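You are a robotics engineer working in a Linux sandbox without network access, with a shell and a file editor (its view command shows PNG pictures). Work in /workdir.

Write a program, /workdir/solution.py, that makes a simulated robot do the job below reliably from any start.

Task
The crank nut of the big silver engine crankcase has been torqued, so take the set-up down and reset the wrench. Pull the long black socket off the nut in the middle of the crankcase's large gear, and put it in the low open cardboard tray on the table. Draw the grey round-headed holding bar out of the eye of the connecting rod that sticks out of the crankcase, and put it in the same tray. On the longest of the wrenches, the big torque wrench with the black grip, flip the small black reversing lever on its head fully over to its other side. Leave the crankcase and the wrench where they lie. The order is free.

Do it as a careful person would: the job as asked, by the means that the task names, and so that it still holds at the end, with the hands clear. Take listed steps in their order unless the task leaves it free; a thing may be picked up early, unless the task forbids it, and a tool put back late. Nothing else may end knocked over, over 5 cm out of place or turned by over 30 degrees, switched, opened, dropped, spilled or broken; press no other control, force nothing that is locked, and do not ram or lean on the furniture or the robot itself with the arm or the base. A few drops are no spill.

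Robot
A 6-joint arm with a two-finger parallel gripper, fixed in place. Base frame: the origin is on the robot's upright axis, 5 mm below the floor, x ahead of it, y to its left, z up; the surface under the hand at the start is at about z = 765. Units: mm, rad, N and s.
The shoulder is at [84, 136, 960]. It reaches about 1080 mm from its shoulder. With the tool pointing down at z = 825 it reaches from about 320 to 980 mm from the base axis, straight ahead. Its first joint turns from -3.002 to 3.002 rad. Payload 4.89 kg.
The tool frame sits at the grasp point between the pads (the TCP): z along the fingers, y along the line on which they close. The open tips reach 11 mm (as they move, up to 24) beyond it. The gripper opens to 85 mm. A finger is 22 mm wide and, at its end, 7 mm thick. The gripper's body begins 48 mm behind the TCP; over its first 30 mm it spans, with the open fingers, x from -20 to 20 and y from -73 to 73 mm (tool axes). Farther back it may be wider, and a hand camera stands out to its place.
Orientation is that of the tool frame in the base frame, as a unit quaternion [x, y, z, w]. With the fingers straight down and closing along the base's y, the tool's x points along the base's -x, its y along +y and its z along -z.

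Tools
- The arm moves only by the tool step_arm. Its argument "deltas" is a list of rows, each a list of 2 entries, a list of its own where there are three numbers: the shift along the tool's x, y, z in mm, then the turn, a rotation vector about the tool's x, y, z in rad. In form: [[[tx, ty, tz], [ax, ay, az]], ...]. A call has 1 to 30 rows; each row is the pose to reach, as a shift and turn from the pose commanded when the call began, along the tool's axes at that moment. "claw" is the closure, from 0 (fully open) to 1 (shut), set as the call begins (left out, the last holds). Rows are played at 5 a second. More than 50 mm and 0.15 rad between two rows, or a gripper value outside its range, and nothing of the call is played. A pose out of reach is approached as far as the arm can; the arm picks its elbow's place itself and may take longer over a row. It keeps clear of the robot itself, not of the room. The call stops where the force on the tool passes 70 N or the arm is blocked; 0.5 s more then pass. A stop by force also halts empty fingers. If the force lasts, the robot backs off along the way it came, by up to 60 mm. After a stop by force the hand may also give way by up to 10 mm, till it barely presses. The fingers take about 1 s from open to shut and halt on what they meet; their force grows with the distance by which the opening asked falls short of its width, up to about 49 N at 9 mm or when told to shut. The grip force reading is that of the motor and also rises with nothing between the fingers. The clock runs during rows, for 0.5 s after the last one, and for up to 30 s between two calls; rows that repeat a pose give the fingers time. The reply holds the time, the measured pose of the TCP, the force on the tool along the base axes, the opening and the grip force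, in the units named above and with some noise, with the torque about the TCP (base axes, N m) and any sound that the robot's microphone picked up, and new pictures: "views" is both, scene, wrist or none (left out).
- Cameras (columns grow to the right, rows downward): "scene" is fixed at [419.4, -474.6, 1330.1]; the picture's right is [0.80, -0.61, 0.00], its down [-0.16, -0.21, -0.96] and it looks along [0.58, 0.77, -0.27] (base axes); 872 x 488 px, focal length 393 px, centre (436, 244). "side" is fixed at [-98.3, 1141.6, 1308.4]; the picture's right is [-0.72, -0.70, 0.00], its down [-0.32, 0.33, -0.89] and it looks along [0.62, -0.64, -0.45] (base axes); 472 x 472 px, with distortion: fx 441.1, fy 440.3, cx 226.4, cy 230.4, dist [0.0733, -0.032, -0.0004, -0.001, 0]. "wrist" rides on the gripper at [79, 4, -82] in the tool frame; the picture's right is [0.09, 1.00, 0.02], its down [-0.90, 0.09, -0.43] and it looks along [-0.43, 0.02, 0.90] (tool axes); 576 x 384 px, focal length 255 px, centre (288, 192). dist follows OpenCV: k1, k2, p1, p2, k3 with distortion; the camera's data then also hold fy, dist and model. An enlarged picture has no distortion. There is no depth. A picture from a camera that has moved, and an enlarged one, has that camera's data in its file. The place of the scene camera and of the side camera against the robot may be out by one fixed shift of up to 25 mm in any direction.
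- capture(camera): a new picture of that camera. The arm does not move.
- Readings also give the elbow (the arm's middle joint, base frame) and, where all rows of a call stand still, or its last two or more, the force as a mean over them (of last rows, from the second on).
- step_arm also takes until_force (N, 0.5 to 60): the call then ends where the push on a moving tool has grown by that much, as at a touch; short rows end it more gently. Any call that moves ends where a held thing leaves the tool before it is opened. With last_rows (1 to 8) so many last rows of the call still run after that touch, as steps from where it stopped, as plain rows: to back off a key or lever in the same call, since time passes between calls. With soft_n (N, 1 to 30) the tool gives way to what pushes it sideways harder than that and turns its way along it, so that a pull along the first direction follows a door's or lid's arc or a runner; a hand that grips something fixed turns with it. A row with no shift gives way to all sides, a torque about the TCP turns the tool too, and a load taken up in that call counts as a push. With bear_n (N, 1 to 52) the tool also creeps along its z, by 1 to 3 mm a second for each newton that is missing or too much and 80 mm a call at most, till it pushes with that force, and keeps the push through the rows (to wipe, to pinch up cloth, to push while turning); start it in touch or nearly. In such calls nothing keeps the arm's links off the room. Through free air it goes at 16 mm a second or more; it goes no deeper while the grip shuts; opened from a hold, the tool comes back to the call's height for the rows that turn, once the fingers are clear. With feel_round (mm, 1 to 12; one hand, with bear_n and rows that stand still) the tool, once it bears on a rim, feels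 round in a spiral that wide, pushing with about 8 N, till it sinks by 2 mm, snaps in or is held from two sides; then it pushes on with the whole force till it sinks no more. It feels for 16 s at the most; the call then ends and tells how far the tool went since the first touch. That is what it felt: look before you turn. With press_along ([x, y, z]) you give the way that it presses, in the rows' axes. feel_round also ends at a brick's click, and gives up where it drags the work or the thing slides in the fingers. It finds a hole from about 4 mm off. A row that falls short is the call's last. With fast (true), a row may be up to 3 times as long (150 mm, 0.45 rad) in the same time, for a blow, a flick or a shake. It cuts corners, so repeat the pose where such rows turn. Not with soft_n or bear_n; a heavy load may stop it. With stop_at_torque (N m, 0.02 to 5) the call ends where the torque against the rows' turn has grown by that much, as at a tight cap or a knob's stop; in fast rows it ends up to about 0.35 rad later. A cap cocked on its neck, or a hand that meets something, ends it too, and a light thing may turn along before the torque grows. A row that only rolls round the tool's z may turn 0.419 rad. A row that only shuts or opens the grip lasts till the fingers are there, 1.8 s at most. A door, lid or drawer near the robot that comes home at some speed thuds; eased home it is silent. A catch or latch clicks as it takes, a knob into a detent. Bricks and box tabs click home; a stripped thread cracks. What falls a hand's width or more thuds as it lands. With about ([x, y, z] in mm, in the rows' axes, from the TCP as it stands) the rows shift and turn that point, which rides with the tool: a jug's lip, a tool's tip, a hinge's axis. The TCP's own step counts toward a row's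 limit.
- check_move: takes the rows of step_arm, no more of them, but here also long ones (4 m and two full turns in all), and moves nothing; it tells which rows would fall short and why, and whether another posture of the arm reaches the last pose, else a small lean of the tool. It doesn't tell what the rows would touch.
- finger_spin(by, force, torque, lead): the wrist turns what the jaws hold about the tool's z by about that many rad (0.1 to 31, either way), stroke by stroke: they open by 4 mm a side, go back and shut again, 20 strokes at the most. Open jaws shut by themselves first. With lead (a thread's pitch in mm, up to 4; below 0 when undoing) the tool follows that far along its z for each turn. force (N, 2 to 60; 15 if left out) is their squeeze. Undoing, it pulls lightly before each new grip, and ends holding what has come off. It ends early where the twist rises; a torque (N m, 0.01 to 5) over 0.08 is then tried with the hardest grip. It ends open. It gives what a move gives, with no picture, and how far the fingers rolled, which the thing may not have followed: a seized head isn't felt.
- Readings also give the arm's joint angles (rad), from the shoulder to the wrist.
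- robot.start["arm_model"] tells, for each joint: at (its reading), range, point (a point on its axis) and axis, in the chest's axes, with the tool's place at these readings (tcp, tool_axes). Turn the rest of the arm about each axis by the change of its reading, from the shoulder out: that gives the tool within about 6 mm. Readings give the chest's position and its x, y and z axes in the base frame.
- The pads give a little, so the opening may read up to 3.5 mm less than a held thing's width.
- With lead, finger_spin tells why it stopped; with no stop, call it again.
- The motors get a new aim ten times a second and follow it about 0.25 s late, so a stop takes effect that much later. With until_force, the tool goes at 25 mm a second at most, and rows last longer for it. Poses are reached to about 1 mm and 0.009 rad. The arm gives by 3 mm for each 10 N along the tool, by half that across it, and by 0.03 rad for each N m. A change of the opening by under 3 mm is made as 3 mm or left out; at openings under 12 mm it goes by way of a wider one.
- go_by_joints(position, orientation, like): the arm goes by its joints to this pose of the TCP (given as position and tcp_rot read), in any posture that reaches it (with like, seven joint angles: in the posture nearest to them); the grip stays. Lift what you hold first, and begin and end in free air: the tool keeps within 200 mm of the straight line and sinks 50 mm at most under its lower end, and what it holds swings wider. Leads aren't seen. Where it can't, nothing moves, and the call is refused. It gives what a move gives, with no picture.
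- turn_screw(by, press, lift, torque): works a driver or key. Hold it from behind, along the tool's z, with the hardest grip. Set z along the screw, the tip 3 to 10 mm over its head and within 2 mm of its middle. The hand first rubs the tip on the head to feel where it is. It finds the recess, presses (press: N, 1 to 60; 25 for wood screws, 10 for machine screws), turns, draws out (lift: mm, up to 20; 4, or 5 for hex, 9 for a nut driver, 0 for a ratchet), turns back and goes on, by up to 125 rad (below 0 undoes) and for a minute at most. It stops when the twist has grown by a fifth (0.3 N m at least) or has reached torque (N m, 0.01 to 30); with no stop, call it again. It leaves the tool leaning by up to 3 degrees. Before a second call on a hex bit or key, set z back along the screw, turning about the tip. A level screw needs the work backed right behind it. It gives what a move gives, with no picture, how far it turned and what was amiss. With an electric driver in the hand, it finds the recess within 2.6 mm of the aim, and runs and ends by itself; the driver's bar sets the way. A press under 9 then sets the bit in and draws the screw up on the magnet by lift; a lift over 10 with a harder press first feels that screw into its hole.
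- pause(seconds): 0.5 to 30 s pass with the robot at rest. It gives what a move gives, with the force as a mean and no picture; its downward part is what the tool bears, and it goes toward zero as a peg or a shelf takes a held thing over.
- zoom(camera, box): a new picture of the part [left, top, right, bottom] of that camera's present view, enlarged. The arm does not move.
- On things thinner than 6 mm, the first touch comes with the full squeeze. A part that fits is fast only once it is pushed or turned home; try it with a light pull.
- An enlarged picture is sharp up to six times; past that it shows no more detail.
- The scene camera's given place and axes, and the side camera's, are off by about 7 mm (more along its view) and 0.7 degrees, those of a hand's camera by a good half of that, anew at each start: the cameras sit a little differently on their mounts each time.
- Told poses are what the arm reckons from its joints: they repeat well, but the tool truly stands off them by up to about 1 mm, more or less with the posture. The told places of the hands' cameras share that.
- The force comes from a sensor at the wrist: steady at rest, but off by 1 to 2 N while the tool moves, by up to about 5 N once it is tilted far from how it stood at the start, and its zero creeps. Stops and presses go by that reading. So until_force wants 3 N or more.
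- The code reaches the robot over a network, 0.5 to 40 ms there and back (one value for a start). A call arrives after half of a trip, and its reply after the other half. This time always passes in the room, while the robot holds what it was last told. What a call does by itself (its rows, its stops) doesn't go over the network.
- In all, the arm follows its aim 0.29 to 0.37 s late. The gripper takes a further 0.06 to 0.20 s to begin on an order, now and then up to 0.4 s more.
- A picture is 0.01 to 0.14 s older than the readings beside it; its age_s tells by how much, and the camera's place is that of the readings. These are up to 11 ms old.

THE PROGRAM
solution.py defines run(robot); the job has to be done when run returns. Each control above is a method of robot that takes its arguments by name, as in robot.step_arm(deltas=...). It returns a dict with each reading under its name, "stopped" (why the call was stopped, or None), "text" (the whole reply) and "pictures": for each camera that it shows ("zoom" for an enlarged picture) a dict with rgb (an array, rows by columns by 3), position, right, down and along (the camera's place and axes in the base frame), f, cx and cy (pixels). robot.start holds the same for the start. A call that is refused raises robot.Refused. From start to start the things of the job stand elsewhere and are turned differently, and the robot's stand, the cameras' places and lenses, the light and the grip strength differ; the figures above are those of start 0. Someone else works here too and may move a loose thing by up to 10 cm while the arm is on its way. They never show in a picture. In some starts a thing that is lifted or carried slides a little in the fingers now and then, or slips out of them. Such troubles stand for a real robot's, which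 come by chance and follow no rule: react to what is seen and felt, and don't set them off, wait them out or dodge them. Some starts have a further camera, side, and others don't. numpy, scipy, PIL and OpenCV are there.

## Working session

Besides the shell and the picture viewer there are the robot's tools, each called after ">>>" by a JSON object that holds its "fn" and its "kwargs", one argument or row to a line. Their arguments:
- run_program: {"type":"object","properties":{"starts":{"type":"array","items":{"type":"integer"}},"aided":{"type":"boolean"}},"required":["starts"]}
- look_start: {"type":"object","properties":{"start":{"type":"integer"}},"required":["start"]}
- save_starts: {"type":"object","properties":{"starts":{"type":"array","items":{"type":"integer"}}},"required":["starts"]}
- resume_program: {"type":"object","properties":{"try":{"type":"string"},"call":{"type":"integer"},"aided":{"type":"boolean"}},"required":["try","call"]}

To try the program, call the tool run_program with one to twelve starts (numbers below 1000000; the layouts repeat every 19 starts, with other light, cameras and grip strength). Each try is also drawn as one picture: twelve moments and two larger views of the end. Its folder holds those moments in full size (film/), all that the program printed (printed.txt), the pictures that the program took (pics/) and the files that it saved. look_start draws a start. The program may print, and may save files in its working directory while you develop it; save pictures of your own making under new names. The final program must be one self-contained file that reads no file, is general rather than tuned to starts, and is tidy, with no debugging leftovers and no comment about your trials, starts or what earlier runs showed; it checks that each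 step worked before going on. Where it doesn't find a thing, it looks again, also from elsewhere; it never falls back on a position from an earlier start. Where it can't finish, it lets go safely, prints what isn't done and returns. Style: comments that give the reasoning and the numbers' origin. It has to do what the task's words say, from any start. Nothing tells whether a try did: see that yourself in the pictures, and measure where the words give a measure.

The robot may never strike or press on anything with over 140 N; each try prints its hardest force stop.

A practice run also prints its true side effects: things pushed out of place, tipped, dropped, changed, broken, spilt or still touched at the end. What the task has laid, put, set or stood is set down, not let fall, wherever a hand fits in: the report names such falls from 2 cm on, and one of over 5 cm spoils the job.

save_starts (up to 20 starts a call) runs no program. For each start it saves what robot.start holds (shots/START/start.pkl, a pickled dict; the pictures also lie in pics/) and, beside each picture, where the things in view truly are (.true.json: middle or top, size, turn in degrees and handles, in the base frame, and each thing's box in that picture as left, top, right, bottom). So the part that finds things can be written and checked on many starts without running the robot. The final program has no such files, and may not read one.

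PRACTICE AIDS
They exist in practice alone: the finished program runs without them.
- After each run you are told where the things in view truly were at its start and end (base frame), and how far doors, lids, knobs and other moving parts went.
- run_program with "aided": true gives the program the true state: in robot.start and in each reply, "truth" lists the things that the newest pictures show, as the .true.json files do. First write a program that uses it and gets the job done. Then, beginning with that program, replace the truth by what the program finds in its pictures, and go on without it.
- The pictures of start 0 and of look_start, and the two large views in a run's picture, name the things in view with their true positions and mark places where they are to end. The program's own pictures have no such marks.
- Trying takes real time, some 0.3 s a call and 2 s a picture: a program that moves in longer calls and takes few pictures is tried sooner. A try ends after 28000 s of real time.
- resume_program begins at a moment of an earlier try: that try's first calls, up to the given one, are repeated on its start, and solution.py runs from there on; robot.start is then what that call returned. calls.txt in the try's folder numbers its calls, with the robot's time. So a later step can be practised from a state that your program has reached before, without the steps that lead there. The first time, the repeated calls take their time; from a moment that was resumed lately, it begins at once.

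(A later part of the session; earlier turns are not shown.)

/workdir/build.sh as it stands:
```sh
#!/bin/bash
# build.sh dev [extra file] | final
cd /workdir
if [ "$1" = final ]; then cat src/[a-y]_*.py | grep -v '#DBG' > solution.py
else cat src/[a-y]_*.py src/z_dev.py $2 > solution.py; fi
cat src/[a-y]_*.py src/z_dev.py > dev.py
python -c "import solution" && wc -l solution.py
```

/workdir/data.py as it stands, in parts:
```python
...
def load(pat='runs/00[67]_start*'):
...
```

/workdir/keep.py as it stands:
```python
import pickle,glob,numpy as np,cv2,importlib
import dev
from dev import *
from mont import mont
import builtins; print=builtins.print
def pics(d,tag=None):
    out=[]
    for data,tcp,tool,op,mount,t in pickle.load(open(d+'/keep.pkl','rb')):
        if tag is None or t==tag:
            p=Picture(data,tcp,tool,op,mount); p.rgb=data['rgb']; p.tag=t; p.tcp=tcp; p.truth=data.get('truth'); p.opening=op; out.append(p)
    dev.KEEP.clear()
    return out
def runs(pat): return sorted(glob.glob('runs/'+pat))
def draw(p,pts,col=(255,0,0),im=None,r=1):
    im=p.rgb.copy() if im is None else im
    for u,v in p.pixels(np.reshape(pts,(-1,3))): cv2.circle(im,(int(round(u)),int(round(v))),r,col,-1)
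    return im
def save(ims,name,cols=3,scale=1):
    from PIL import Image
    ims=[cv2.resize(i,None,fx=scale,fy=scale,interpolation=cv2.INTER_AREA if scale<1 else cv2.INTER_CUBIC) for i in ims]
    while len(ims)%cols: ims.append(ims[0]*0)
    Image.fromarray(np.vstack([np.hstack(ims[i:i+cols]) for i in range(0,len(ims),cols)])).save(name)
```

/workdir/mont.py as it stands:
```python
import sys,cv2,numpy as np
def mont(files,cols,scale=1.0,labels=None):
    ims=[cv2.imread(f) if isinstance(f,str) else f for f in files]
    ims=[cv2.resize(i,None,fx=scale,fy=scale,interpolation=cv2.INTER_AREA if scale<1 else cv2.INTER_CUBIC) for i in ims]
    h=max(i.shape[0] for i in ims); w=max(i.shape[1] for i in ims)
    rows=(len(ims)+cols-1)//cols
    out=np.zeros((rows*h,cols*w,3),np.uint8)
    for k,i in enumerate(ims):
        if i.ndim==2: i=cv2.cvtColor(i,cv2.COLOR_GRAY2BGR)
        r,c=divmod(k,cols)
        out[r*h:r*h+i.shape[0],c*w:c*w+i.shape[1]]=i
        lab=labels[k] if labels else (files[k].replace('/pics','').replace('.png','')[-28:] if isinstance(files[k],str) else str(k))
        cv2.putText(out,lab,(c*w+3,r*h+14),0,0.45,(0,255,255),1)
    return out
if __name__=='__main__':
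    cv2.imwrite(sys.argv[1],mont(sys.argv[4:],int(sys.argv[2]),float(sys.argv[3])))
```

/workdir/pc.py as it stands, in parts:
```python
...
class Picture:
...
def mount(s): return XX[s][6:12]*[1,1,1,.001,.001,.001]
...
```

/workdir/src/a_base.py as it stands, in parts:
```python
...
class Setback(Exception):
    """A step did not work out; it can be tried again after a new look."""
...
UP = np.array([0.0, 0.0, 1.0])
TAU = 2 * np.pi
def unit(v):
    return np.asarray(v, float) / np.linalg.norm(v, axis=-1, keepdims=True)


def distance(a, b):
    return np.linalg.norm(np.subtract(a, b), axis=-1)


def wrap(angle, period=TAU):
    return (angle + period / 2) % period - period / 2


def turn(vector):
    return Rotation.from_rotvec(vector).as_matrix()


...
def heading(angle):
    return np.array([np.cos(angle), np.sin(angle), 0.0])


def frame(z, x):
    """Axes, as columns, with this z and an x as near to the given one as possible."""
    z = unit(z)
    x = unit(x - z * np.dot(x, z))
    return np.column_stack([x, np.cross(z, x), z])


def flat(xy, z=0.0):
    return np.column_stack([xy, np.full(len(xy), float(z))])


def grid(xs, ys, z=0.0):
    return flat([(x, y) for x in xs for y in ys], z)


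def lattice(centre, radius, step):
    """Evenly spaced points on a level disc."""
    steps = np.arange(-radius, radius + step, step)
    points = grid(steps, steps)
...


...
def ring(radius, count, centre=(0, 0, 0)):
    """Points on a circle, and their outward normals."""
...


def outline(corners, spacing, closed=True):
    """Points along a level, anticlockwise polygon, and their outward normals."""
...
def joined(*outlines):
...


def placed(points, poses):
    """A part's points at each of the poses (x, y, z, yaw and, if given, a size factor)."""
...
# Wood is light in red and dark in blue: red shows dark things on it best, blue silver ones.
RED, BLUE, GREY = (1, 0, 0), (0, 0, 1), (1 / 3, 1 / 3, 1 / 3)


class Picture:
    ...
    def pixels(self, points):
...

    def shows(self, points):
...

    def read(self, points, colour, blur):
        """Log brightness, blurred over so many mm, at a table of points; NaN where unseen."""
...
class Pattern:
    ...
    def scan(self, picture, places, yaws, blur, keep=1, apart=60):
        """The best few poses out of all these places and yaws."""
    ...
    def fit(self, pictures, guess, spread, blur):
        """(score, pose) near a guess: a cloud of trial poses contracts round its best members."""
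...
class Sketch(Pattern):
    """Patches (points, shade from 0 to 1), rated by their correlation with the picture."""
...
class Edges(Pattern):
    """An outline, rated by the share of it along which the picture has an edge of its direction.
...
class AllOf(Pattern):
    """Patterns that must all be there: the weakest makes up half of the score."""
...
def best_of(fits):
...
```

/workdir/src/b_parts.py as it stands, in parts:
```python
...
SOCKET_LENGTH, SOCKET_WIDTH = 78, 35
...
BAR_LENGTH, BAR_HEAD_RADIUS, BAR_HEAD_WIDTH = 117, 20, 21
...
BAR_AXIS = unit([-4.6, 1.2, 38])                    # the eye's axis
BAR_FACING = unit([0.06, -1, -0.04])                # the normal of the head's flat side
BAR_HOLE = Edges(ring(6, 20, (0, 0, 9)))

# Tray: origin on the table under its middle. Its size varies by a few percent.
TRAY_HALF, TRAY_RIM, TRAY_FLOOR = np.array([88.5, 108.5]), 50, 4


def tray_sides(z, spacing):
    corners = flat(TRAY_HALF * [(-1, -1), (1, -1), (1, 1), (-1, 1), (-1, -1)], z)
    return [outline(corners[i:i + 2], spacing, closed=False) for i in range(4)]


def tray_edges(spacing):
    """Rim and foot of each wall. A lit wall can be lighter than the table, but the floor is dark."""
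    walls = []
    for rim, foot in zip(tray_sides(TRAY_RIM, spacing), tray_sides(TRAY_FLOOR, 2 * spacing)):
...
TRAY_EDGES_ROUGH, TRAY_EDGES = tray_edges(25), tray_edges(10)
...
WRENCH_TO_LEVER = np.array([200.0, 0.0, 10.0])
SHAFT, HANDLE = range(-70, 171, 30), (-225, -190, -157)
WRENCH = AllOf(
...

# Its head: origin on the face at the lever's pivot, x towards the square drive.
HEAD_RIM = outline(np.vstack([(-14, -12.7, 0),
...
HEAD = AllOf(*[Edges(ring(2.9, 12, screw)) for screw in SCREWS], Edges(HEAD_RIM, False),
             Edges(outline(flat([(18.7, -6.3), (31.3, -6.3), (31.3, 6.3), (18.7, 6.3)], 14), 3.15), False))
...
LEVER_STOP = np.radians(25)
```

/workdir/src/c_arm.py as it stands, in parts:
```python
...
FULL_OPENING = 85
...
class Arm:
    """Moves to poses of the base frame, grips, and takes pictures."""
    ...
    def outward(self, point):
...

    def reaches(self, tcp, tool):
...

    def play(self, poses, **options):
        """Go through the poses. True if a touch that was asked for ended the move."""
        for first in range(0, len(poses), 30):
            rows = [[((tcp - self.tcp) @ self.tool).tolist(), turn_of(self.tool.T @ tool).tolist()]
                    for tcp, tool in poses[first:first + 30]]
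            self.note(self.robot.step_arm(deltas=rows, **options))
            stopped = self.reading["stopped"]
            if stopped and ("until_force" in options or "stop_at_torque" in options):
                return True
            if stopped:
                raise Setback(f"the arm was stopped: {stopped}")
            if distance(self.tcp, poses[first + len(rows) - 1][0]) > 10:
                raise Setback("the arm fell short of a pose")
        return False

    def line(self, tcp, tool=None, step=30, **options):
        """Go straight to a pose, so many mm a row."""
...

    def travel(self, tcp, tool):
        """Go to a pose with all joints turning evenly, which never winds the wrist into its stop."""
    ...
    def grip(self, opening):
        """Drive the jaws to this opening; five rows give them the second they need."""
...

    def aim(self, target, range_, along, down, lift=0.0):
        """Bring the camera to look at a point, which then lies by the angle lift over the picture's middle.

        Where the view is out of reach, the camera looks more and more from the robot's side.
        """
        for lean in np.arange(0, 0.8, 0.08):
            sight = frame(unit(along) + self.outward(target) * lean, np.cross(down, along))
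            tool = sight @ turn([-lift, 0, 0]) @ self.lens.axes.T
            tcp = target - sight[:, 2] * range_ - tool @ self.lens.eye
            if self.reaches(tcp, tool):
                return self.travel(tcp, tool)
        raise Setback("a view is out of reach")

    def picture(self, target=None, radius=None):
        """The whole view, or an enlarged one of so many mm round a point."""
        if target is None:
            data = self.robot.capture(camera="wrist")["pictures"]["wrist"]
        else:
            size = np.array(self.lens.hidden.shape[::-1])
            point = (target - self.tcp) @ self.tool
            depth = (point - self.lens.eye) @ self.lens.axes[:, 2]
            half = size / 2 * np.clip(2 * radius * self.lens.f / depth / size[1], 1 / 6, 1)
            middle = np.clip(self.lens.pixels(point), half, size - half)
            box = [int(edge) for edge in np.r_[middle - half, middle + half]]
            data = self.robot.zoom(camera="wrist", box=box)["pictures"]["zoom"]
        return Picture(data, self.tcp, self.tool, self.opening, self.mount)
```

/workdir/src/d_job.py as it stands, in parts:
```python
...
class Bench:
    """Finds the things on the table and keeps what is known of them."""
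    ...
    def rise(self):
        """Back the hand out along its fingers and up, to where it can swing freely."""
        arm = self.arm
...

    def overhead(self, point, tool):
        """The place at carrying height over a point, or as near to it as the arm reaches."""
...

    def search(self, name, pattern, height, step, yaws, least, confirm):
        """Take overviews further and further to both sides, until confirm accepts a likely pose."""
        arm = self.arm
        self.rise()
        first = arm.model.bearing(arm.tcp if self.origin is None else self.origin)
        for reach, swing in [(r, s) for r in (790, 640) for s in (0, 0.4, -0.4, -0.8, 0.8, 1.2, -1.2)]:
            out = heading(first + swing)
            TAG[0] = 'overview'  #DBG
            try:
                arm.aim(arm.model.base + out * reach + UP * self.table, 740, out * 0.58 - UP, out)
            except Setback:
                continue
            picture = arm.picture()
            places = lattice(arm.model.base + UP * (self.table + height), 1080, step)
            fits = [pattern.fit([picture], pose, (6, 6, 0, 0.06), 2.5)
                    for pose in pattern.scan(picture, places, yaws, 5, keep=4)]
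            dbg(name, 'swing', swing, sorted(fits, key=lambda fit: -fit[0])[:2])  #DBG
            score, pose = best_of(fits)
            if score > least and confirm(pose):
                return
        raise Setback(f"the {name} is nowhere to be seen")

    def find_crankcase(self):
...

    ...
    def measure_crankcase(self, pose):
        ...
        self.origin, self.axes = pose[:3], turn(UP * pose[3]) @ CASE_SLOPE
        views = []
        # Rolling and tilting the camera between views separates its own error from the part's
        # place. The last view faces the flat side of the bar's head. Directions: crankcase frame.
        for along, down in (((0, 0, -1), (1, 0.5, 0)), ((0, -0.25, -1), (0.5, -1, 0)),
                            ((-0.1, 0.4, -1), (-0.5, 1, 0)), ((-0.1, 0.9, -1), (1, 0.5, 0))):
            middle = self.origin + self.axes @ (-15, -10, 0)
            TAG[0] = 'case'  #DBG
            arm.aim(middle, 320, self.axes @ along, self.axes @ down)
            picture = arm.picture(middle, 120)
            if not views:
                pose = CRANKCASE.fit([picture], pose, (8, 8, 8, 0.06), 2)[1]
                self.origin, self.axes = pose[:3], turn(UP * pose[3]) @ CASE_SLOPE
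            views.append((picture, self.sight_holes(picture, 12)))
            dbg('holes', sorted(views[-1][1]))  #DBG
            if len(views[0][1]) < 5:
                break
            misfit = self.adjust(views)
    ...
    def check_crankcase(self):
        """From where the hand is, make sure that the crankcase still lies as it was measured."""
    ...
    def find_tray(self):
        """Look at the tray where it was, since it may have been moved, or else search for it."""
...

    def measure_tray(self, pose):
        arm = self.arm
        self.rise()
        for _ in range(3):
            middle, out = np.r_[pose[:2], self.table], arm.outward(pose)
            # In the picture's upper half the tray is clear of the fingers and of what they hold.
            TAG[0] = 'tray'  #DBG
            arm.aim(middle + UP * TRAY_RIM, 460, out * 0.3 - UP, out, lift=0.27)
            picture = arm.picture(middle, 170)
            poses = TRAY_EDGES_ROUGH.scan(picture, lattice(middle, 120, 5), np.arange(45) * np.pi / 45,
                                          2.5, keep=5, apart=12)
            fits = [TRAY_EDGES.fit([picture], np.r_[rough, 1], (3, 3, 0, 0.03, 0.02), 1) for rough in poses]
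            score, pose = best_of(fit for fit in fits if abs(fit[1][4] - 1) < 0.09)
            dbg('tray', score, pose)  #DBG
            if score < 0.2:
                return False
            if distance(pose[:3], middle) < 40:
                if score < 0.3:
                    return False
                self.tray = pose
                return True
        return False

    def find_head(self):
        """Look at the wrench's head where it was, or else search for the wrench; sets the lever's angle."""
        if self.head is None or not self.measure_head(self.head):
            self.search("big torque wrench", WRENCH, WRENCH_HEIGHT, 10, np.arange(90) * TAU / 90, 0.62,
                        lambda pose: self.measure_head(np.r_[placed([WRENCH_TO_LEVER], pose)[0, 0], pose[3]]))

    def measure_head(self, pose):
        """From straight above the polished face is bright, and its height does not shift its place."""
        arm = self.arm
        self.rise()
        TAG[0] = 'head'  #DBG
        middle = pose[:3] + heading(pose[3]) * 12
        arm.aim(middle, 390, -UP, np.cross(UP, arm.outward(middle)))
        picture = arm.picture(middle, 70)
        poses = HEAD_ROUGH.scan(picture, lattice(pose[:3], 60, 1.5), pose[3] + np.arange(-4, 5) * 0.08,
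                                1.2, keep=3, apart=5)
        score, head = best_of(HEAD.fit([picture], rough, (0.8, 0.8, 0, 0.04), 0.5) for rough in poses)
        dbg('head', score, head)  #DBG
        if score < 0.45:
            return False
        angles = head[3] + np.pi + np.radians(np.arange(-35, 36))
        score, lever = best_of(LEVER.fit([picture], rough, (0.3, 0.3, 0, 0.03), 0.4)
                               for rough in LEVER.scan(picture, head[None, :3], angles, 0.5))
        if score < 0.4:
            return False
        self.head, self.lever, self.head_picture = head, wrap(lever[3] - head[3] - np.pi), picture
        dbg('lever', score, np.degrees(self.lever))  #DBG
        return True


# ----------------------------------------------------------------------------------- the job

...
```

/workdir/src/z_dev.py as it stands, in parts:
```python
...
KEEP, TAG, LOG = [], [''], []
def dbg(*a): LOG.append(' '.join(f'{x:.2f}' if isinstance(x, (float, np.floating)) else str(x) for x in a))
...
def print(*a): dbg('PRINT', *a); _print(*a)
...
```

View /workdir/v/a.png

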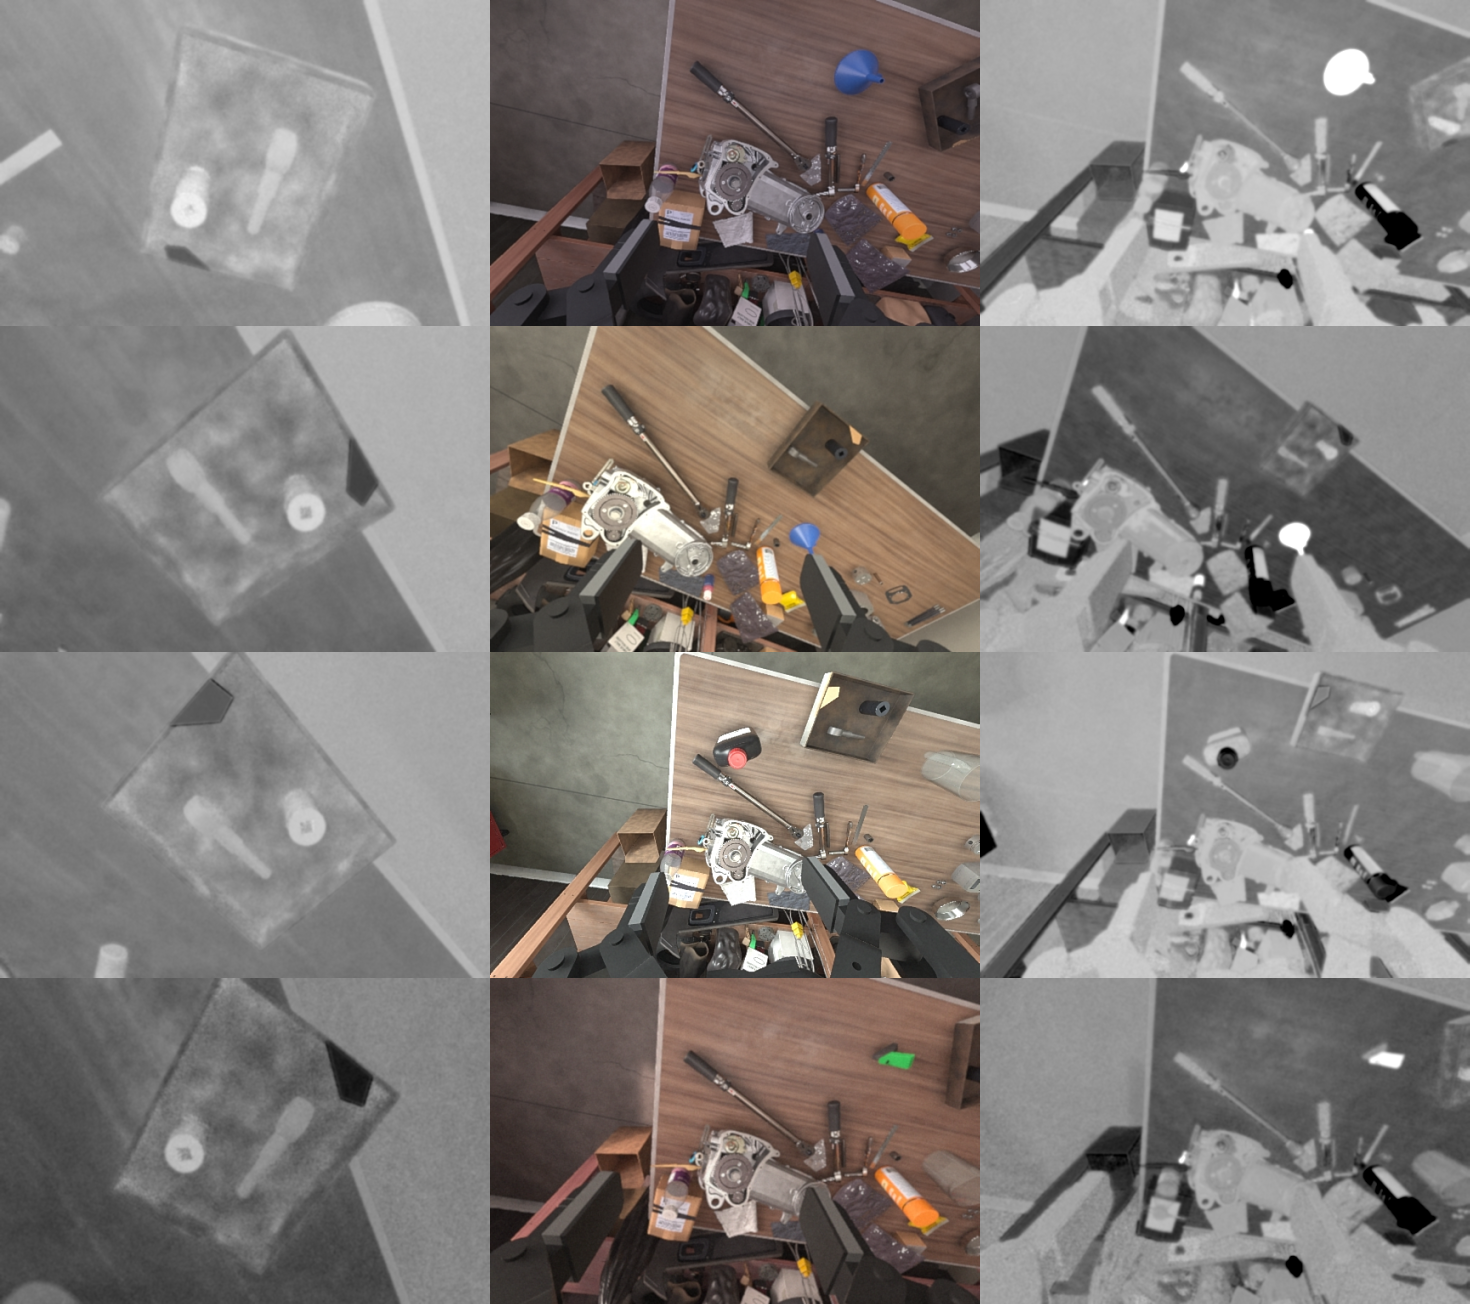

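```bash
cd /workdir && cat > t20.py <<'E'
from keep import *
import re
def logged(d,key):
    return [np.array([float(x) for x in m.split()]) for m in re.findall(r'^%s [\d.]+ \[([^\]]*)\]'%key,open(d+'/log.txt').read(),re.M)]
def wrench(col):
    return AllOf(*[Sketch(col, (grid(SHAFT, [7 * side]), 0.3), (grid(SHAFT, [22 * side]), 0.9),
             (grid(HANDLE, [9 * side]), 0), (grid(HANDLE, [29 * side]), 1)) for side in (-1, 1)],
    Sketch(RED, (grid(HANDLE, (-8, 8)), 0), (grid(HANDLE, (-30, 30)), 1),
           (grid((-275, -250), (-8, 8)), 1), (grid((-135, -90), (-1, 1)), 1),
           (grid((205, 220, 235), [0]), 0)))
def tray(col): return AllOf(*[Sketch(col, (rim - 45 * out, 0), (rim - 12 * out, 0.2), (rim + 12 * out, 1),(rim + 35 * out, 1)) for rim, out in tray_sides(TRAY_RIM, 36)])
if __name__=='__main__':
  for d in runs('00[89]_start*'):
    h=logged(d,'head')
    if not h: continue
    h=h[0]; table=logged(d,'tray')[-1][2]; true=np.r_[h[:3]-turn(UP*h[3])@WRENCH_TO_LEVER,h[3]]
    p=pics(d,'overview')[-1]; line=d[-3:]
    for col in (RED,(2,0,-1.3),(3,0,-2.5),(3,0,-3)):
        W=wrench(col); places=lattice(np.array([60,0,table+14]),1080,10)
        fits=[W.fit([p],q,(6,6,0,.06),2.5) for q in W.scan(p,places,np.arange(90)*TAU/90,5,keep=4)]
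        good=lambda q: distance(q[:2],true[:2])<40 and abs(wrap(q[3]-true[3]))<.3
        line+='  %.2f/%.2f e%2d'%(max([s for s,q in fits if good(q)],default=0),max([s for s,q in fits if not good(q)],default=0),distance(best_of(fits)[1][:2],true[:2]))
    print(line,flush=True)
E
python t20.py
```

```text
101  0.67/0.57 e 1  0.80/0.63 e 1  0.81/0.58 e 7  0.80/0.51 e 4
102  0.80/0.58 e 1  0.78/0.59 e 3  0.71/0.60 e 8  0.70/0.57 e 7
103  0.66/0.57 e 5  0.79/0.54 e 6  0.78/0.57 e10  0.73/0.52 e 7
104  0.63/0.53 e17  0.75/0.57 e 2  0.76/0.63 e 7  0.76/0.60 e 6
105  0.65/0.60 e13  0.67/0.58 e 2  0.77/0.61 e 4  0.82/0.62 e 7
106  0.62/0.57 e16  0.77/0.63 e 2  0.81/0.61 e 7  0.81/0.57 e 2
107  0.66/0.57 e12  0.73/0.60 e 1  0.75/0.57 e 3  0.77/0.57 e 4
108  0.76/0.62 e 8  0.74/0.56 e 8  0.73/0.60 e 6  0.70/0.58 e 4
110  0.77/0.62 e 0  0.77/0.63 e 2  0.76/0.60 e 6  0.64/0.56 e 7
111  0.78/0.55 e 1  0.82/0.61 e 7  0.80/0.55 e 8  0.75/0.56 e 1
```

```bash
cd /workdir && cat > t21.py <<'E'
from t20 import *
rim=joined(*tray_sides(TRAY_RIM,10)); foot=joined(*tray_sides(TRAY_FLOOR,20))
pts,nrm=joined(rim,foot)
ALL=Edges((pts,nrm),pts[:,2]<TRAY_RIM,RED)
rng=np.random.default_rng(0); ims=[]
for d in runs('00[89]_start*'):
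    T=logged(d,'tray')[-1]; line=d[-3:]; ref=pics(d,'tray')
    for k,p in enumerate(pics(d,'touch')):
        def check(T):
            s,q=ALL.fit([p],T,(2,2,0,.01,0),1.5); sh=p.shows(placed(pts,q)[0]).mean(); return s/sh,distance(q[:2],T[:2]),sh
        def corr(shift):
            g=placed(grid(range(-70,71,7),range(-91,92,7),4),T)
            a=ref[-3+k].read(g,(1,0,-1),3)[0]; b=p.read(g+shift,(1,0,-1),3)[0]; ok=np.isfinite(a+b); return np.corrcoef(a[ok],b[ok])[0,1]
        sh=[heading(rng.uniform(0,TAU))*rng.uniform(30,100) for _ in range(8)]
        f=[check(T+np.r_[x,0,0]) for x in sh]
        line+=' | %.2f %4.1f sh%.2f  false %.2f'%(*check(T),max([s for s,m,_ in f if m<12],default=0))+'  corr %.2f/%.2f'%(corr(0),max(corr(x) for x in sh))
    print(line,flush=True)
E
python t21.py
```

```text
101 | 0.35  4.6 sh0.26  false 0.33  corr 0.30/0.28 | 0.49  4.3 sh0.34  false 0.44  corr 0.74/0.42
102 | 0.45  1.8 sh0.33  false 0.27  corr 0.15/0.33 | 0.53  5.6 sh0.67  false 0.21  corr 0.46/0.51
103 | 0.76  2.7 sh0.25  false 0.40  corr -0.10/0.39 | 0.52  2.0 sh0.28  false 0.25  corr 0.45/0.32
104 | 0.56  2.5 sh0.31  false 0.52  corr 0.04/0.36 | 0.52  1.9 sh0.65  false 0.36  corr 0.59/0.59
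105 | 0.53  3.5 sh0.27  false 0.29  corr 0.09/0.14 | 0.61  1.7 sh0.72  false 0.47  corr 0.45/0.35
106 | 0.43  4.8 sh0.30  false 0.40  corr 0.27/0.25 | 0.47 11.3 sh0.47  false 0.38  corr 0.51/0.46
107 | 0.50  2.9 sh0.26  false 0.33  corr 0.42/0.19 | 0.65  2.6 sh0.65  false 0.36  corr 0.64/0.49
108 | 0.56  5.7 sh0.33  false 0.44  corr 0.36/0.37 | 0.55  3.7 sh0.63  false 0.33  corr 0.56/0.46
109 | 0.63  6.3 sh0.25  false 0.60  corr 0.22/0.22 | 0.49  2.1 sh0.30  false 0.30  corr 0.53/0.53
110 | 0.43  6.2 sh0.31  false 0.29  corr 0.27/0.32 | 0.49  5.1 sh0.68  false 0.23  corr 0.82/0.34
111 | 0.54  3.4 sh0.25  false 0.43  corr 0.50/0.72 | 0.55  3.5 sh0.28  false 0.36  corr 0.63/0.43
```

```bash
cd /workdir && cat > t22.py <<'E'
from t20 import *
from data import load
import pc,sys
def cases():
    out=[]
    for s,D in load().items():
        W=D['T0']['large torque wrench']; T=D['T0']['card tray']
        piv=D['O']+D['Y']@[-130.7,174.9,-136.5]; c=np.array(W['centre']); yaw=np.arctan2(*(piv-c)[1::-1])
        w=np.r_[piv-turn(UP*yaw)@WRENCH_TO_LEVER,yaw]; t=np.r_[T['centre'][:2],D['table'],np.radians(T['yaw'])]
        for q in D['by']['survey']:
            p=Picture(q,q['tcp'],q['R'],85,pc.mount(s)); p.rgb=q['rgb']; out.append((s,p,D['table'],w,t))
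    for d in runs('00[89]_start*'):
        h=logged(d,'head')
        if not h: continue
        h=h[0]; t=logged(d,'tray')[-1][:4]; w=np.r_[h[:3]-turn(UP*h[3])@WRENCH_TO_LEVER,h[3]]
        for p in pics(d,'overview')[-2:]: out.append((int(d[-3:]),p,t[2],w,t))
    return out
WOOD=(3,0,-2.5)
def w2(col,a=7,b=22,hs=0.0):
    return AllOf(*[Sketch(col,(grid(SHAFT,[a*side]),hs),(grid(SHAFT,[b*side]),1),(grid(HANDLE,[9*side]),0),(grid(HANDLE,[29*side]),1)) for side in (-1,1)],
      Sketch(RED,(grid(HANDLE,(-8,8)),0),(grid(HANDLE,(-30,30)),1),(grid((-275,-250),(-8,8)),1),(grid((-135,-90),(-1,1)),1),(grid((205,220,235),[0]),0)))
def w3(col,top=141,a=5):
    S=range(-130,top,30)
    return AllOf(*[Sketch(col,(grid(S,[a*side]),0),(grid(S,[22*side]),1),(grid(HANDLE,[9*side]),0),(grid(HANDLE,[29*side]),1),(grid((-275,-250),[8*side]),1),(grid((170,200,225),[a*side]),0)) for side in (-1,1)],
      Sketch(RED,(grid(HANDLE,(-8,8)),0),(grid(HANDLE,(-30,30)),1),(grid((-275,-250),(-8,8)),1),(grid((-135,-90),(-1,1)),1)))
V={'old':wrench(RED),'w':wrench(WOOD),'w3':w3(WOOD),'w3b':w3((3,0,-2.8)),'w3c':w3(WOOD,111)}
if __name__=='__main__':
    C=cases(); print(len(C)); k=int(sys.argv[1]); R={}
    for s,p,table,true,t in C[k::4]:
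        vis=p.shows(placed(grid(range(-230,231,20),[0]),true)[0]).mean()
        for n,W in V.items():
            places=lattice(np.array([60,0,table+14]),1080,10)
            fits=[W.fit([p],q,(6,6,0,.06),2.5) for q in W.scan(p,places,np.arange(90)*TAU/90,5,keep=4)]
            good=lambda q: distance(q[:2],true[:2])<40 and abs(wrap(q[3]-true[3]))<.3
            R.setdefault(n,[]).append((s,vis,max([s for s,q in fits if good(q)],default=0),max([s for s,q in fits if not good(q)],default=0),distance(best_of(fits)[1][:2],true[:2])))
    for n,r in R.items():
        r=np.array(r); v=r[r[:,1]>.99]; print(n,len(v),'true',np.sort(v[:,2])[[0,1,2,len(v)//2]],'false',np.sort(r[:,3])[-3:],'margin',np.sort(v[:,2]-v[:,3])[:3],'err',np.sort(v[:,4])[-3:])
E
(OMP_NUM_THREADS=1 python t22.py 0 > v/o0.txt 2>&1 & OMP_NUM_THREADS=1 python t22.py 1 > v/o1.txt 2>&1; wait); cat v/o0.txt v/o1.txt
```

```text
Traceback (most recent call last):
  File "/workdir/t22.py", line 28, in <module>
    C=cases(); print(len(C)); k=int(sys.argv[1]); R={}
  File "/workdir/t22.py", line 9, in cases
    w=np.r_[piv-turn(UP*yaw)@WRENCH_TO_LEVER,yaw]; t=np.r_[T['centre'][:2],D['table'],np.radians(T['yaw'])]
                                                           ~^^^^^^^^^^
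KeyError: 'centre'
Traceback (most recent call last):
  File "/workdir/t22.py", line 28, in <module>
    C=cases(); print(len(C)); k=int(sys.argv[1]); R={}
  File "/workdir/t22.py", line 9, in cases
    w=np.r_[piv-turn(UP*yaw)@WRENCH_TO_LEVER,yaw]; t=np.r_[T['centre'][:2],D['table'],np.radians(T['yaw'])]
                                                           ~^^^^^^^^^^
KeyError: 'centre'
```

```bash
cd /workdir && sed -i "s/T\['centre'\]\[:2\]/T['top'][:2]/" t22.py && (OMP_NUM_THREADS=1 python t22.py 0 > v/o0.txt 2>&1 & OMP_NUM_THREADS=1 python t22.py 1 > v/o1.txt 2>&1; wait); cat v/o0.txt v/o1.txt
```

```text
Traceback (most recent call last):
  File "/workdir/t22.py", line 28, in <module>
    C=cases(); print(len(C)); k=int(sys.argv[1]); R={}
  File "/workdir/t22.py", line 7, in cases
    W=D['T0']['large torque wrench']; T=D['T0']['card tray']
      ~~~~~~~^^^^^^^^^^^^^^^^^^^^^^^
KeyError: 'large torque wrench'
Traceback (most recent call last):
  File "/workdir/t22.py", line 28, in <module>
    C=cases(); print(len(C)); k=int(sys.argv[1]); R={}
  File "/workdir/t22.py", line 7, in cases
    W=D['T0']['large torque wrench']; T=D['T0']['card tray']
      ~~~~~~~^^^^^^^^^^^^^^^^^^^^^^^
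KeyError: 'large torque wrench'
```

```bash
cd /workdir && sed -i "s/W=D\['T0'\]\['large torque wrench'\]; T=D\['T0'\]\['card tray'\]/W=D['T']['large torque wrench']; T=D['T']['card tray']/" t22.py && (OMP_NUM_THREADS=1 python t22.py 0 > v/o0.txt 2>&1 & OMP_NUM_THREADS=1 python t22.py 1 > v/o1.txt 2>&1; wait); cat v/o0.txt v/o1.txt
```

```text
58
old 12 true [0.   0.59 0.62 0.69] false [0.62 0.63 0.64] margin [-0.64 -0.02  0.05] err [ 22.46 509.1  512.54]
w 12 true [0.7  0.71 0.72 0.75] false [0.62 0.62 0.67] margin [0.1  0.11 0.11] err [ 9.17 10.66 11.11]
w3 12 true [0.65 0.65 0.66 0.67] false [0.58 0.59 0.61] margin [0.07 0.07 0.08] err [8.04 8.2  8.46]
w3b 12 true [0.69 0.72 0.72 0.74] false [0.57 0.57 0.6 ] margin [0.15 0.16 0.16] err [6.21 6.87 7.4 ]
w3c 12 true [0.65 0.65 0.66 0.68] false [0.62 0.62 0.64] margin [0.03 0.05 0.06] err [8.   8.18 8.83]
58
old 12 true [0.61 0.62 0.63 0.76] false [0.63 0.65 0.68] margin [-0.07  0.06  0.08] err [ 18.63  18.82 148.58]
w 12 true [0.   0.71 0.73 0.76] false [0.61 0.63 0.66] margin [-0.55  0.11  0.11] err [ 8.72 11.62 36.68]
w3 12 true [0.   0.66 0.67 0.69] false [0.58 0.59 0.59] margin [-0.56  0.09  0.12] err [  8.5    8.55 361.73]
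w3b 12 true [0.   0.68 0.7  0.73] false [0.57 0.57 0.58] margin [-0.57  0.13  0.15] err [5.88 6.87 7.78]
w3c 12 true [0.   0.67 0.67 0.69] false [0.61 0.61 0.62] margin [-0.59  0.07  0.1 ] err [  8.41   8.78 362.5 ]
```

```bash
cd /workdir && cat > t23.py <<'E'
from t22 import *
def w4(col,a=5):
    S=range(-130,141,30)
    return AllOf(*[Sketch(col,(grid(S,[a*side]),0),(grid(S,[24*side]),1),(grid(HANDLE,[9*side]),0),(grid(HANDLE,[30*side]),1),(grid((-280,-260),[8*side]),1),(grid((170,200,225),[a*side]),0)) for side in (-1,1)],
      Sketch(RED,(grid(HANDLE,(-8,8)),0),(grid(HANDLE,(-30,30)),1),(grid((-280,-260),(-8,8)),1)))
V={'w3b':w3((3,0,-2.8)),'w3d':w3((3,0,-3)),'w4':w4((3,0,-3)),'w4b':w4((3,0,-2.8))}
if __name__=='__main__':
    C=cases(); k=int(sys.argv[1]); R={}
    for s,p,table,true,t in C[k::2]:
        vis=p.shows(placed(grid(range(-230,231,20),[0]),true)[0]).mean()
        for n,W in V.items():
            places=lattice(np.array([60,0,table+14]),1080,10)
            fits=[W.fit([p],q,(6,6,0,.06),2.5) for q in W.scan(p,places,np.arange(90)*TAU/90,5,keep=4)]
            good=lambda q: distance(q[:2],true[:2])<40 and abs(wrap(q[3]-true[3]))<.3
            R.setdefault(n,[]).append((s,vis,max([s for s,q in fits if good(q)],default=0),max([s for s,q in fits if not good(q)],default=0),distance(best_of(fits)[1][:2],true[:2])))
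            if vis>.99 and R[n][-1][2]==0: print(s,n,true,fits[0],p.pixels(placed([(-240,0,0),(240,0,0)],true)[0]).ravel())
    for n,r in R.items():
        r=np.array(r); v=r[r[:,1]>.99]; print(n,len(v),'true',np.sort(v[:,2])[[0,1,2,len(v)//2]],'false',np.sort(r[:,3])[-3:],'margin',np.sort(v[:,2]-v[:,3])[:3],'err',np.sort(v[:,4])[-3:])
E
(OMP_NUM_THREADS=1 python t23.py 0 > v/o0.txt 2>&1 & OMP_NUM_THREADS=1 python t23.py 1 > v/o1.txt 2>&1; wait); cat v/o0.txt v/o1.txt
```

```text
w3b 25 true [0.66 0.66 0.69 0.74] false [0.57 0.6  0.62] margin [0.14 0.15 0.15] err [ 8.71 29.2  30.19]
w3d 25 true [0.61 0.65 0.68 0.75] false [0.58 0.58 0.62] margin [0.1  0.12 0.12] err [ 7.99 31.12 31.18]
w4 25 true [0.63 0.66 0.68 0.75] false [0.61 0.62 0.62] margin [0.07 0.11 0.12] err [13.96 32.03 32.26]
w4b 25 true [0.65 0.67 0.7  0.75] false [0.62 0.63 0.63] margin [0.08 0.09 0.12] err [21.62 30.69 31.36]
13 w3b [480.33 598.91 776.25   1.78] (0.5688671837084313, array([482.63, 594.41, 776.45,   4.92])) [ 29.92  -1.72 121.74 204.88]
13 w3d [480.33 598.91 776.25   1.78] (0.5891222447670162, array([481.94, 594.49, 776.45,   4.92])) [ 29.92  -1.72 121.74 204.88]
13 w4 [480.33 598.91 776.25   1.78] (0.5684875060643826, array([482.14, 594.1 , 776.45,   4.92])) [ 29.92  -1.72 121.74 204.88]
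13 w4b [480.33 598.91 776.25   1.78] (0.5634933160793618, array([363.43, 945.27, 776.45,   1.32])) [ 29.92  -1.72 121.74 204.88]
w3b 25 true [0.   0.68 0.68 0.73] false [0.57 0.58 0.6 ] margin [-0.57  0.13  0.15] err [ 7.78  9.1  31.78]
w3d 25 true [0.   0.67 0.67 0.73] false [0.58 0.59 0.65] margin [-0.59  0.11  0.12] err [ 7.49  9.19 32.23]
w4 25 true [0.   0.67 0.67 0.73] false [0.61 0.62 0.62] margin [-0.57  0.06  0.11] err [11.44 13.36 31.98]
w4b 25 true [0.   0.68 0.68 0.73] false [0.63 0.63 0.66] margin [-0.56  0.07  0.12] err [  8.57  31.94 365.55]
```

```bash
cd /workdir && cat > t24.py <<'E'
from t20 import *
WOOD=(3,0,-2.8)
def rod(*profile):
    half=flat(profile); return np.vstack([half*[1,-1,1],half[::-1]])
B=rod((-20,7),(-12,10.5),(12,10.5),(22,9),(52,9),(54,7),(97,6))
pts,n=outline(B,8)
S=Sketch(WOOD,(pts-3*n,0),(pts+5*n,1)); E=Edges(outline(B,4),False,BLUE)
ims=[]
for d in runs('00[89]_start*'):
    T=logged(d,'tray')[-1]; p=pics(d,'tray')[-1]
    q=S.scan(p,lattice(T[:3]+UP*18,110,4),np.arange(60)*TAU/60,2)[0]
    s,q=S.fit([p],q,(2,2,0,.05),1.5); s2,q2=E.fit([p],q,(1,1,0,.02),.8)
    print(d[-3:],s,s2,q2-q)
    g=placed(grid(np.arange(-40,115,.25),np.arange(-30,30,.25)),q2)[0].reshape(620,240,3).transpose(1,0,2)
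    im=cv2.remap(p.rgb,p.pixels(g).astype(np.float32),None,cv2.INTER_CUBIC); im=np.clip(im*(110/im.mean()),0,255).astype(np.uint8)
    for x in range(0,620,40): cv2.line(im,(x,0),(x,15 if x!=160 else 40),(255,255,0))
    for y in range(0,240,40): cv2.line(im,(0,y),(15,y),(255,255,0))
    ims.append(im)
save(ims[:6],'v/a.png',2)
E
python t24.py
```

```text
101 0.7219930313574249 0.7347594 [ 2.6  -0.19  0.    0.02]
102 0.6416008445672231 0.6031771 [2.74 0.73 0.   0.01]
103 0.8138555243459036 0.5747331 [ 2.14  0.8  -0.    0.04]
104 0.6435326747886708 0.62651706 [-1.11  1.44  0.   -0.02]
105 0.7250189972443283 0.6203307 [ 3.51 -1.97 -0.    0.04]
106 0.6657348172595443 0.518344 [-1.31  0.8  -0.   -0.03]
107 0.6332974712426165 0.6648879 [-0.11  0.12 -0.    0.01]
108 0.6229643970363496 0.5307617 [-3.65 -0.85  0.   -0.01]
109 0.7321230709726063 0.59425175 [-0.06  1.25 -0.   -0.01]
110 0.7647351498585494 0.72860336 [ 1.06 -2.09  0.    0.01]
111 0.7265255955076068 0.56099105 [3.   1.16 0.   0.04]
```

View /workdir/v/a.png

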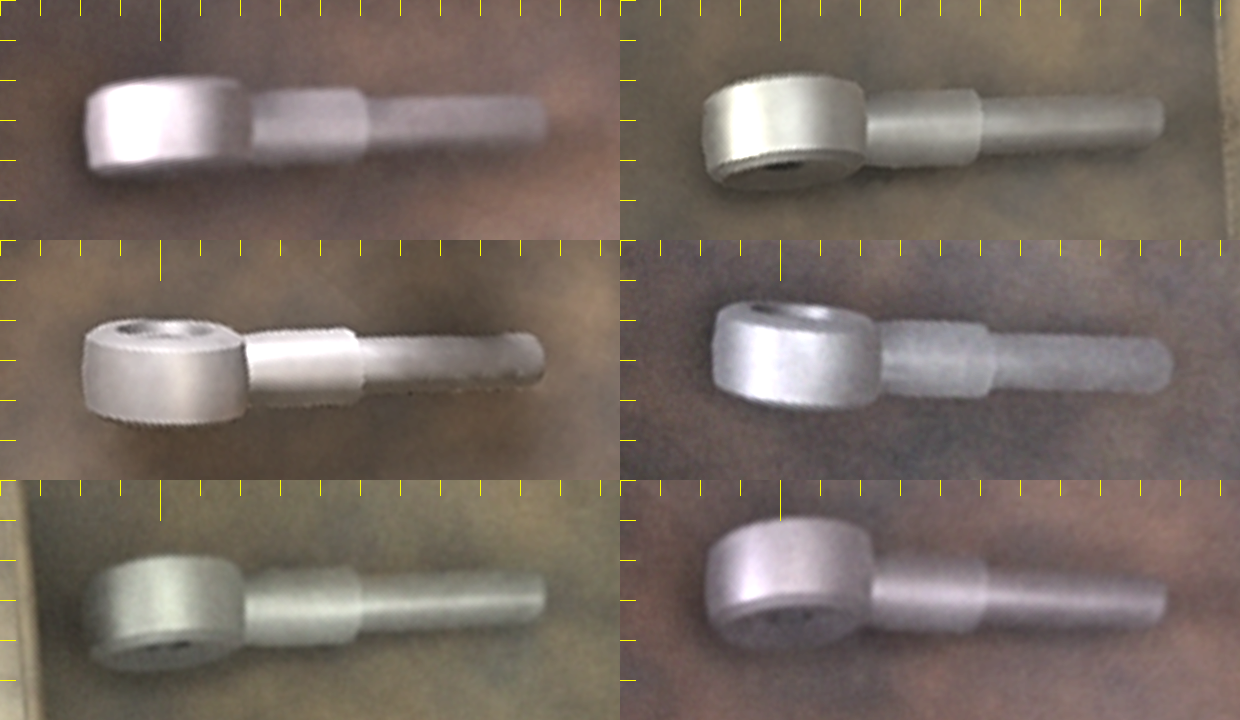

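```bash
cd /workdir && cp -r src parts/src_v1 && python - <<'E'
import re
def sub(path,old,new):
    s=open(path).read(); assert s.count(old)==1,(path,old,s.count(old)); open(path,'w').write(s.replace(old,new))
sub('src/a_base.py','''RED, BLUE, GREY = (1, 0, 0), (0, 0, 1), (1 / 3, 1 / 3, 1 / 3)
''','''# Their difference tells brown wood and card from any steel, whether it lies in light or in shade.
RED, BLUE, GREY, BROWN = (1, 0, 0), (0, 0, 1), (1 / 3, 1 / 3, 1 / 3), (3, 0, -2.8)
''')
s=open('src/b_parts.py').read()
a=s.index('SHAFT, HANDLE ='); b=s.index('# Its head: origin')
s=s[:a]+'''SHAFT, HANDLE, BEHIND = range(-130, 141, 30), (-225, -190, -157), (-275, -250)
WRENCH = AllOf(
    *[Sketch(BROWN, (grid([*SHAFT, 170, 200, 225], [5 * side]), 0), (grid(SHAFT, [22 * side]), 1),
             (grid(HANDLE, [9 * side]), 0), (grid(HANDLE, [29 * side]), 1), (grid(BEHIND, [8 * side]), 1))
      for side in (-1, 1)],
    Sketch(RED, (grid(HANDLE, (-8, 8)), 0), (grid(HANDLE, (-30, 30)), 1), (grid(BEHIND, (-8, 8)), 1),
           (grid((-135, -90), (-1, 1)), 1)))

'''+s[b:]
s=s.replace('''BAR_HOLE = Edges(ring(6, 20, (0, 0, 9)))
''','''BAR_HOLE = Edges(ring(6, 20, (0, 0, 9)))


def lying(*profile):
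    """A steel part on its side, seen from above; the profile lists (x, half width)."""
    corners = np.vstack([flat(profile) * [1, -1, 1], flat(profile)[::-1]])
    points, out = outline(corners, 12)
    return AllOf(Sketch(BROWN, (points - 3 * out, 0), (points + 5 * out, 1)),
                 Edges(outline(corners, 5), False, BLUE))


SHANK = (20, 9), (49, 9), (50, 7), (96, 6.5)
BAR_ON_EDGE = lying((-20, 8), (-10, 11), (10, 11), *SHANK)
''')
open('src/b_parts.py','w').write(s)
sub('src/c_arm.py','''            if stopped and ("until_force" in options or "stop_at_torque" in options):''','''            if stopped and "asked" in stopped:''')
s=open('src/c_arm.py').read()
a=s.index('    def aim('); b=s.index('    def picture(')
s=s[:a]+'''    def aim(self, target, range_, along, *downs, lift=0.0):
        """Bring the camera to look at a point, with one of the directions downs pointing down the picture.

        The point then lies by the angle lift over the picture's middle. Where the view is out of
        reach, the camera looks more and more from the robot's side. False if that does not help.
        """
        for lean in np.arange(0, 0.8, 0.08):
            for down in downs:
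                sight = frame(unit(along) + self.outward(target) * lean, np.cross(down, along))
                tool = sight @ turn([-lift, 0, 0]) @ self.lens.axes.T
                tcp = target - sight[:, 2] * range_ - tool @ self.lens.eye
                if self.reaches(tcp, tool):
                    dbg('aim lean', lean, down)  #DBG
                    self.travel(tcp, tool)
                    return True
        return False

'''+s[b:]
open('src/c_arm.py','w').write(s)
s=open('src/d_job.py').read()
s=s[:s.index('# ----------------------------------------------------------------------------------- the job')]
open('src/d_bench.py','w').write(s)
P='src/d_bench.py'
sub(P,'''            try:
                arm.aim(arm.model.base + out * reach + UP * self.table, 740, out * 0.58 - UP, out)
            except Setback:
                continue
''','''            if not arm.aim(arm.model.base + out * reach + UP * self.table, 740, out * 0.58 - UP, out):
                continue
''')
sub(P,'''            arm.aim(middle, 320, self.axes @ along, self.axes @ down)
''','''            if not arm.aim(middle, 320, self.axes @ along, self.axes @ down):
                continue
''')
sub(P,'''            arm.aim(middle + UP * TRAY_RIM, 460, out * 0.3 - UP, out, lift=0.27)
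''','''            if not arm.aim(middle + UP * TRAY_RIM, 460, out * 0.3 - UP, out, lift=0.27):
                return False
''')
sub(P,'''        arm.aim(middle, 390, -UP, np.cross(UP, arm.outward(middle)))
''','''        if not self.look_down(middle, 390):
            return False
''')
sub(P,'''    def search(self, name''','''    def look_down(self, point, range_):
        """Look straight down. The more the hand is rolled round, the nearer its wrist stays to the robot."""
        bearing = self.arm.model.bearing(point)
        return self.arm.aim(point, range_, -UP, *[heading(bearing + roll) for roll in (1.6, 2.0, 2.4, 2.8)])

    def search(self, name''')
sub(P,'np.arange(90) * TAU / 90, 0.62,','np.arange(90) * TAU / 90, 0.6,')
sub(P,'''    def find_head(self):''','''    def check_tray(self):
        """Whether the tray, seen from where the hand is, still stands as it was measured."""
        TAG[0] = 'check_tray'  #DBG
        score, pose = TRAY_EDGES.fit([self.arm.picture()], self.tray, (2, 2, 0, 0.02, 0), 1.2)
        dbg('check tray', score, pose - self.tray)  #DBG
        return score > 0.2 and distance(pose[:2], self.tray[:2]) < 12

    def find_head(self):''')
E
rm src/d_job.py
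cat > src/e_job.py <<'E'
# ----------------------------------------------------------------------------------- the job

LEAN = 0.26      # the fingers point this much away from the robot, which adds 60 mm to its reach


def leaning(ahead, up=UP, lean=LEAN):
    return frame(ahead * np.tan(lean) - up, -ahead)


class Job:
    def __init__(self, robot):
        self.arm = Arm(robot)
        self.bench = Bench(self.arm)
        self.lever_goal = None
        self.ahead = None

    def go_over(self, tcp, tool):
        self.bench.rise()
        self.arm.travel(self.bench.overhead(tcp, tool), tool)
        self.arm.line(tcp, tool)

    def take(self, tcp, tool, width, way_out):
        arm = self.arm
        arm.line(tcp - tool[:, 2] * 50, tool, claw=1 - (width + 20) / FULL_OPENING)
        if arm.line(tcp, tool, step=5, until_force=8):
            raise Setback("the fingers met something")
        arm.grip(0)
        if abs(arm.opening - width) > 4:
            raise Setback("the grip missed")
        if arm.line(arm.tcp + way_out * 60, step=5, until_force=55):
            raise Setback("it is stuck")
        arm.line(arm.tcp + way_out * 80)

    def lanes(self):
        tray = self.bench.tray
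        out = self.arm.outward(tray)
        ahead = max((heading(tray[3] + k * TAU / 4) for k in range(4)), key=lambda d: d @ (out if self.ahead is None else self.ahead))
        side = np.cross(UP, ahead)
        self.ahead = ahead
        return tray[:3] + UP * TRAY_FLOOR, out, ahead, side * np.sign(side @ (self.bench.origin - tray[:3]))

    def socket(self):
        arm, bench = self.arm, self.bench
        bench.find_crankcase()
        bench.find_tray()
        x, _, axis = bench.axes.T
        tool, tcp = leaning(x, axis), bench.socket_top - axis * 18
        self.go_over(tcp - tool[:, 2] * 90, tool)
        bench.check_crankcase()
        self.take(tcp, tool, SOCKET_WIDTH, axis)
        for _ in range(3):
            floor, out, ahead, side = self.lanes()
            tool, spot = leaning(ahead), floor + ahead * 25 + side * 42
            self.go_over(floor - ahead * 35 + side * 42 + UP * 200, tool)
            if bench.check_tray():
                break
            bench.find_tray()
        dbg('reach', [arm.reaches(spot + UP * 110 + out * k, tool) for k in range(0, 60, 10)])  #DBG
        arm.line(spot + UP * 135, tool)
        arm.line(spot + UP * 30, tool, step=3.7, until_force=4)
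        dbg('H', arm.tcp[2] - floor[2])  #DBG
        arm.grip(48)
        bench.find_tray()

    def bar(self):
        arm, bench = self.arm, self.bench
        facing, axis = bench.axes @ BAR_FACING, bench.axes @ BAR_AXIS
        down = frame(facing, -UP)[:, 0]
        tool, tcp = frame(down, np.cross(down, facing)), bench.bar_head - down * 12
        self.go_over(tcp - down * 100, tool)
        bench.check_crankcase()
        self.take(tcp, tool, BAR_HEAD_WIDTH, axis)
        for _ in range(3):
            floor, out, ahead, side = self.lanes()
            tool, spot = leaning(ahead), floor - side * 30 - ahead * 10
            self.go_over(floor - ahead * 35 - side * 30 + UP * 200, tool)
            if bench.check_tray():
                break
            bench.find_tray()
        arm.line(spot + UP * 155, tool)
        arm.line(spot + UP * 50, tool, step=3.7, until_force=3)
        dbg('H', arm.tcp[2] - floor[2])  #DBG
        arm.grip(19)
        slope = np.arccos(min(1, (arm.tcp[2] - floor[2] - 15) / 105))
        tip = arm.tcp + 105 * (ahead * np.sin(slope) - UP * np.cos(slope))
        arm.play([(tip + 105 * (UP * np.cos(a) - ahead * np.sin(a)), tool) for a in np.linspace(slope, 1.6, 25)[1:]], until_force=16)
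        dbg('H', arm.tcp[2] - floor[2])  #DBG
        arm.grip(40)
        bench.find_tray()

    def flip_lever(self):
        arm, bench = self.arm, self.bench
        bench.rise()
        arm.grip(FULL_OPENING)
        bench.find_head()
        if self.lever_goal is None:
            self.lever_goal = -LEVER_STOP * np.sign(bench.lever)
        along = heading(bench.head[3] + np.pi + bench.lever)
        tool = frame(-UP, along)
        self.go_over(bench.head[:3] + along * 3 + UP * 110, tool)
        TAG[0] = 'head_near'  #DBG
        picture = arm.picture(bench.head[:3], 45)
        score, head = HEAD.fit([picture, bench.head_picture], bench.head, (0.5, 0.5, 1.5, 0.01), 0.5)
        dbg('near', score, head - bench.head, HEAD.fit([picture], bench.head, (0.5, 0.5, 0, 0.01), 0.5))  #DBG
        pivot = head[:3]
        arm.grip(16)
        arm.line(pivot + along * 3 + UP * 45, tool)
        arm.line(pivot + along * 3 + UP * 15, tool, step=1.5, until_force=4)
        dbg('H', arm.tcp[2] - pivot[2])  #DBG
        arm.line(arm.tcp + UP * 1.2, tool)
        arm.grip(4)
        swing = self.lever_goal - bench.lever + np.sign(self.lever_goal) * np.radians(2.5)
        turns = [turn(UP * a) for a in np.linspace(0, swing, 30)[1:]]
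        arm.play([(pivot + t @ (arm.tcp - pivot), t @ arm.tool) for t in turns], stop_at_torque=1.0)
        dbg('torque', arm.reading['wrist_torque'])  #DBG
        arm.grip(16)
        bench.rise()
        arm.grip(FULL_OPENING)
        bench.find_head()


def run(robot):
    job = Job(robot)
    job.socket()
    job.bar()
    job.flip_lever()
E
./build.sh dev
```

```text
879 solution.py
```

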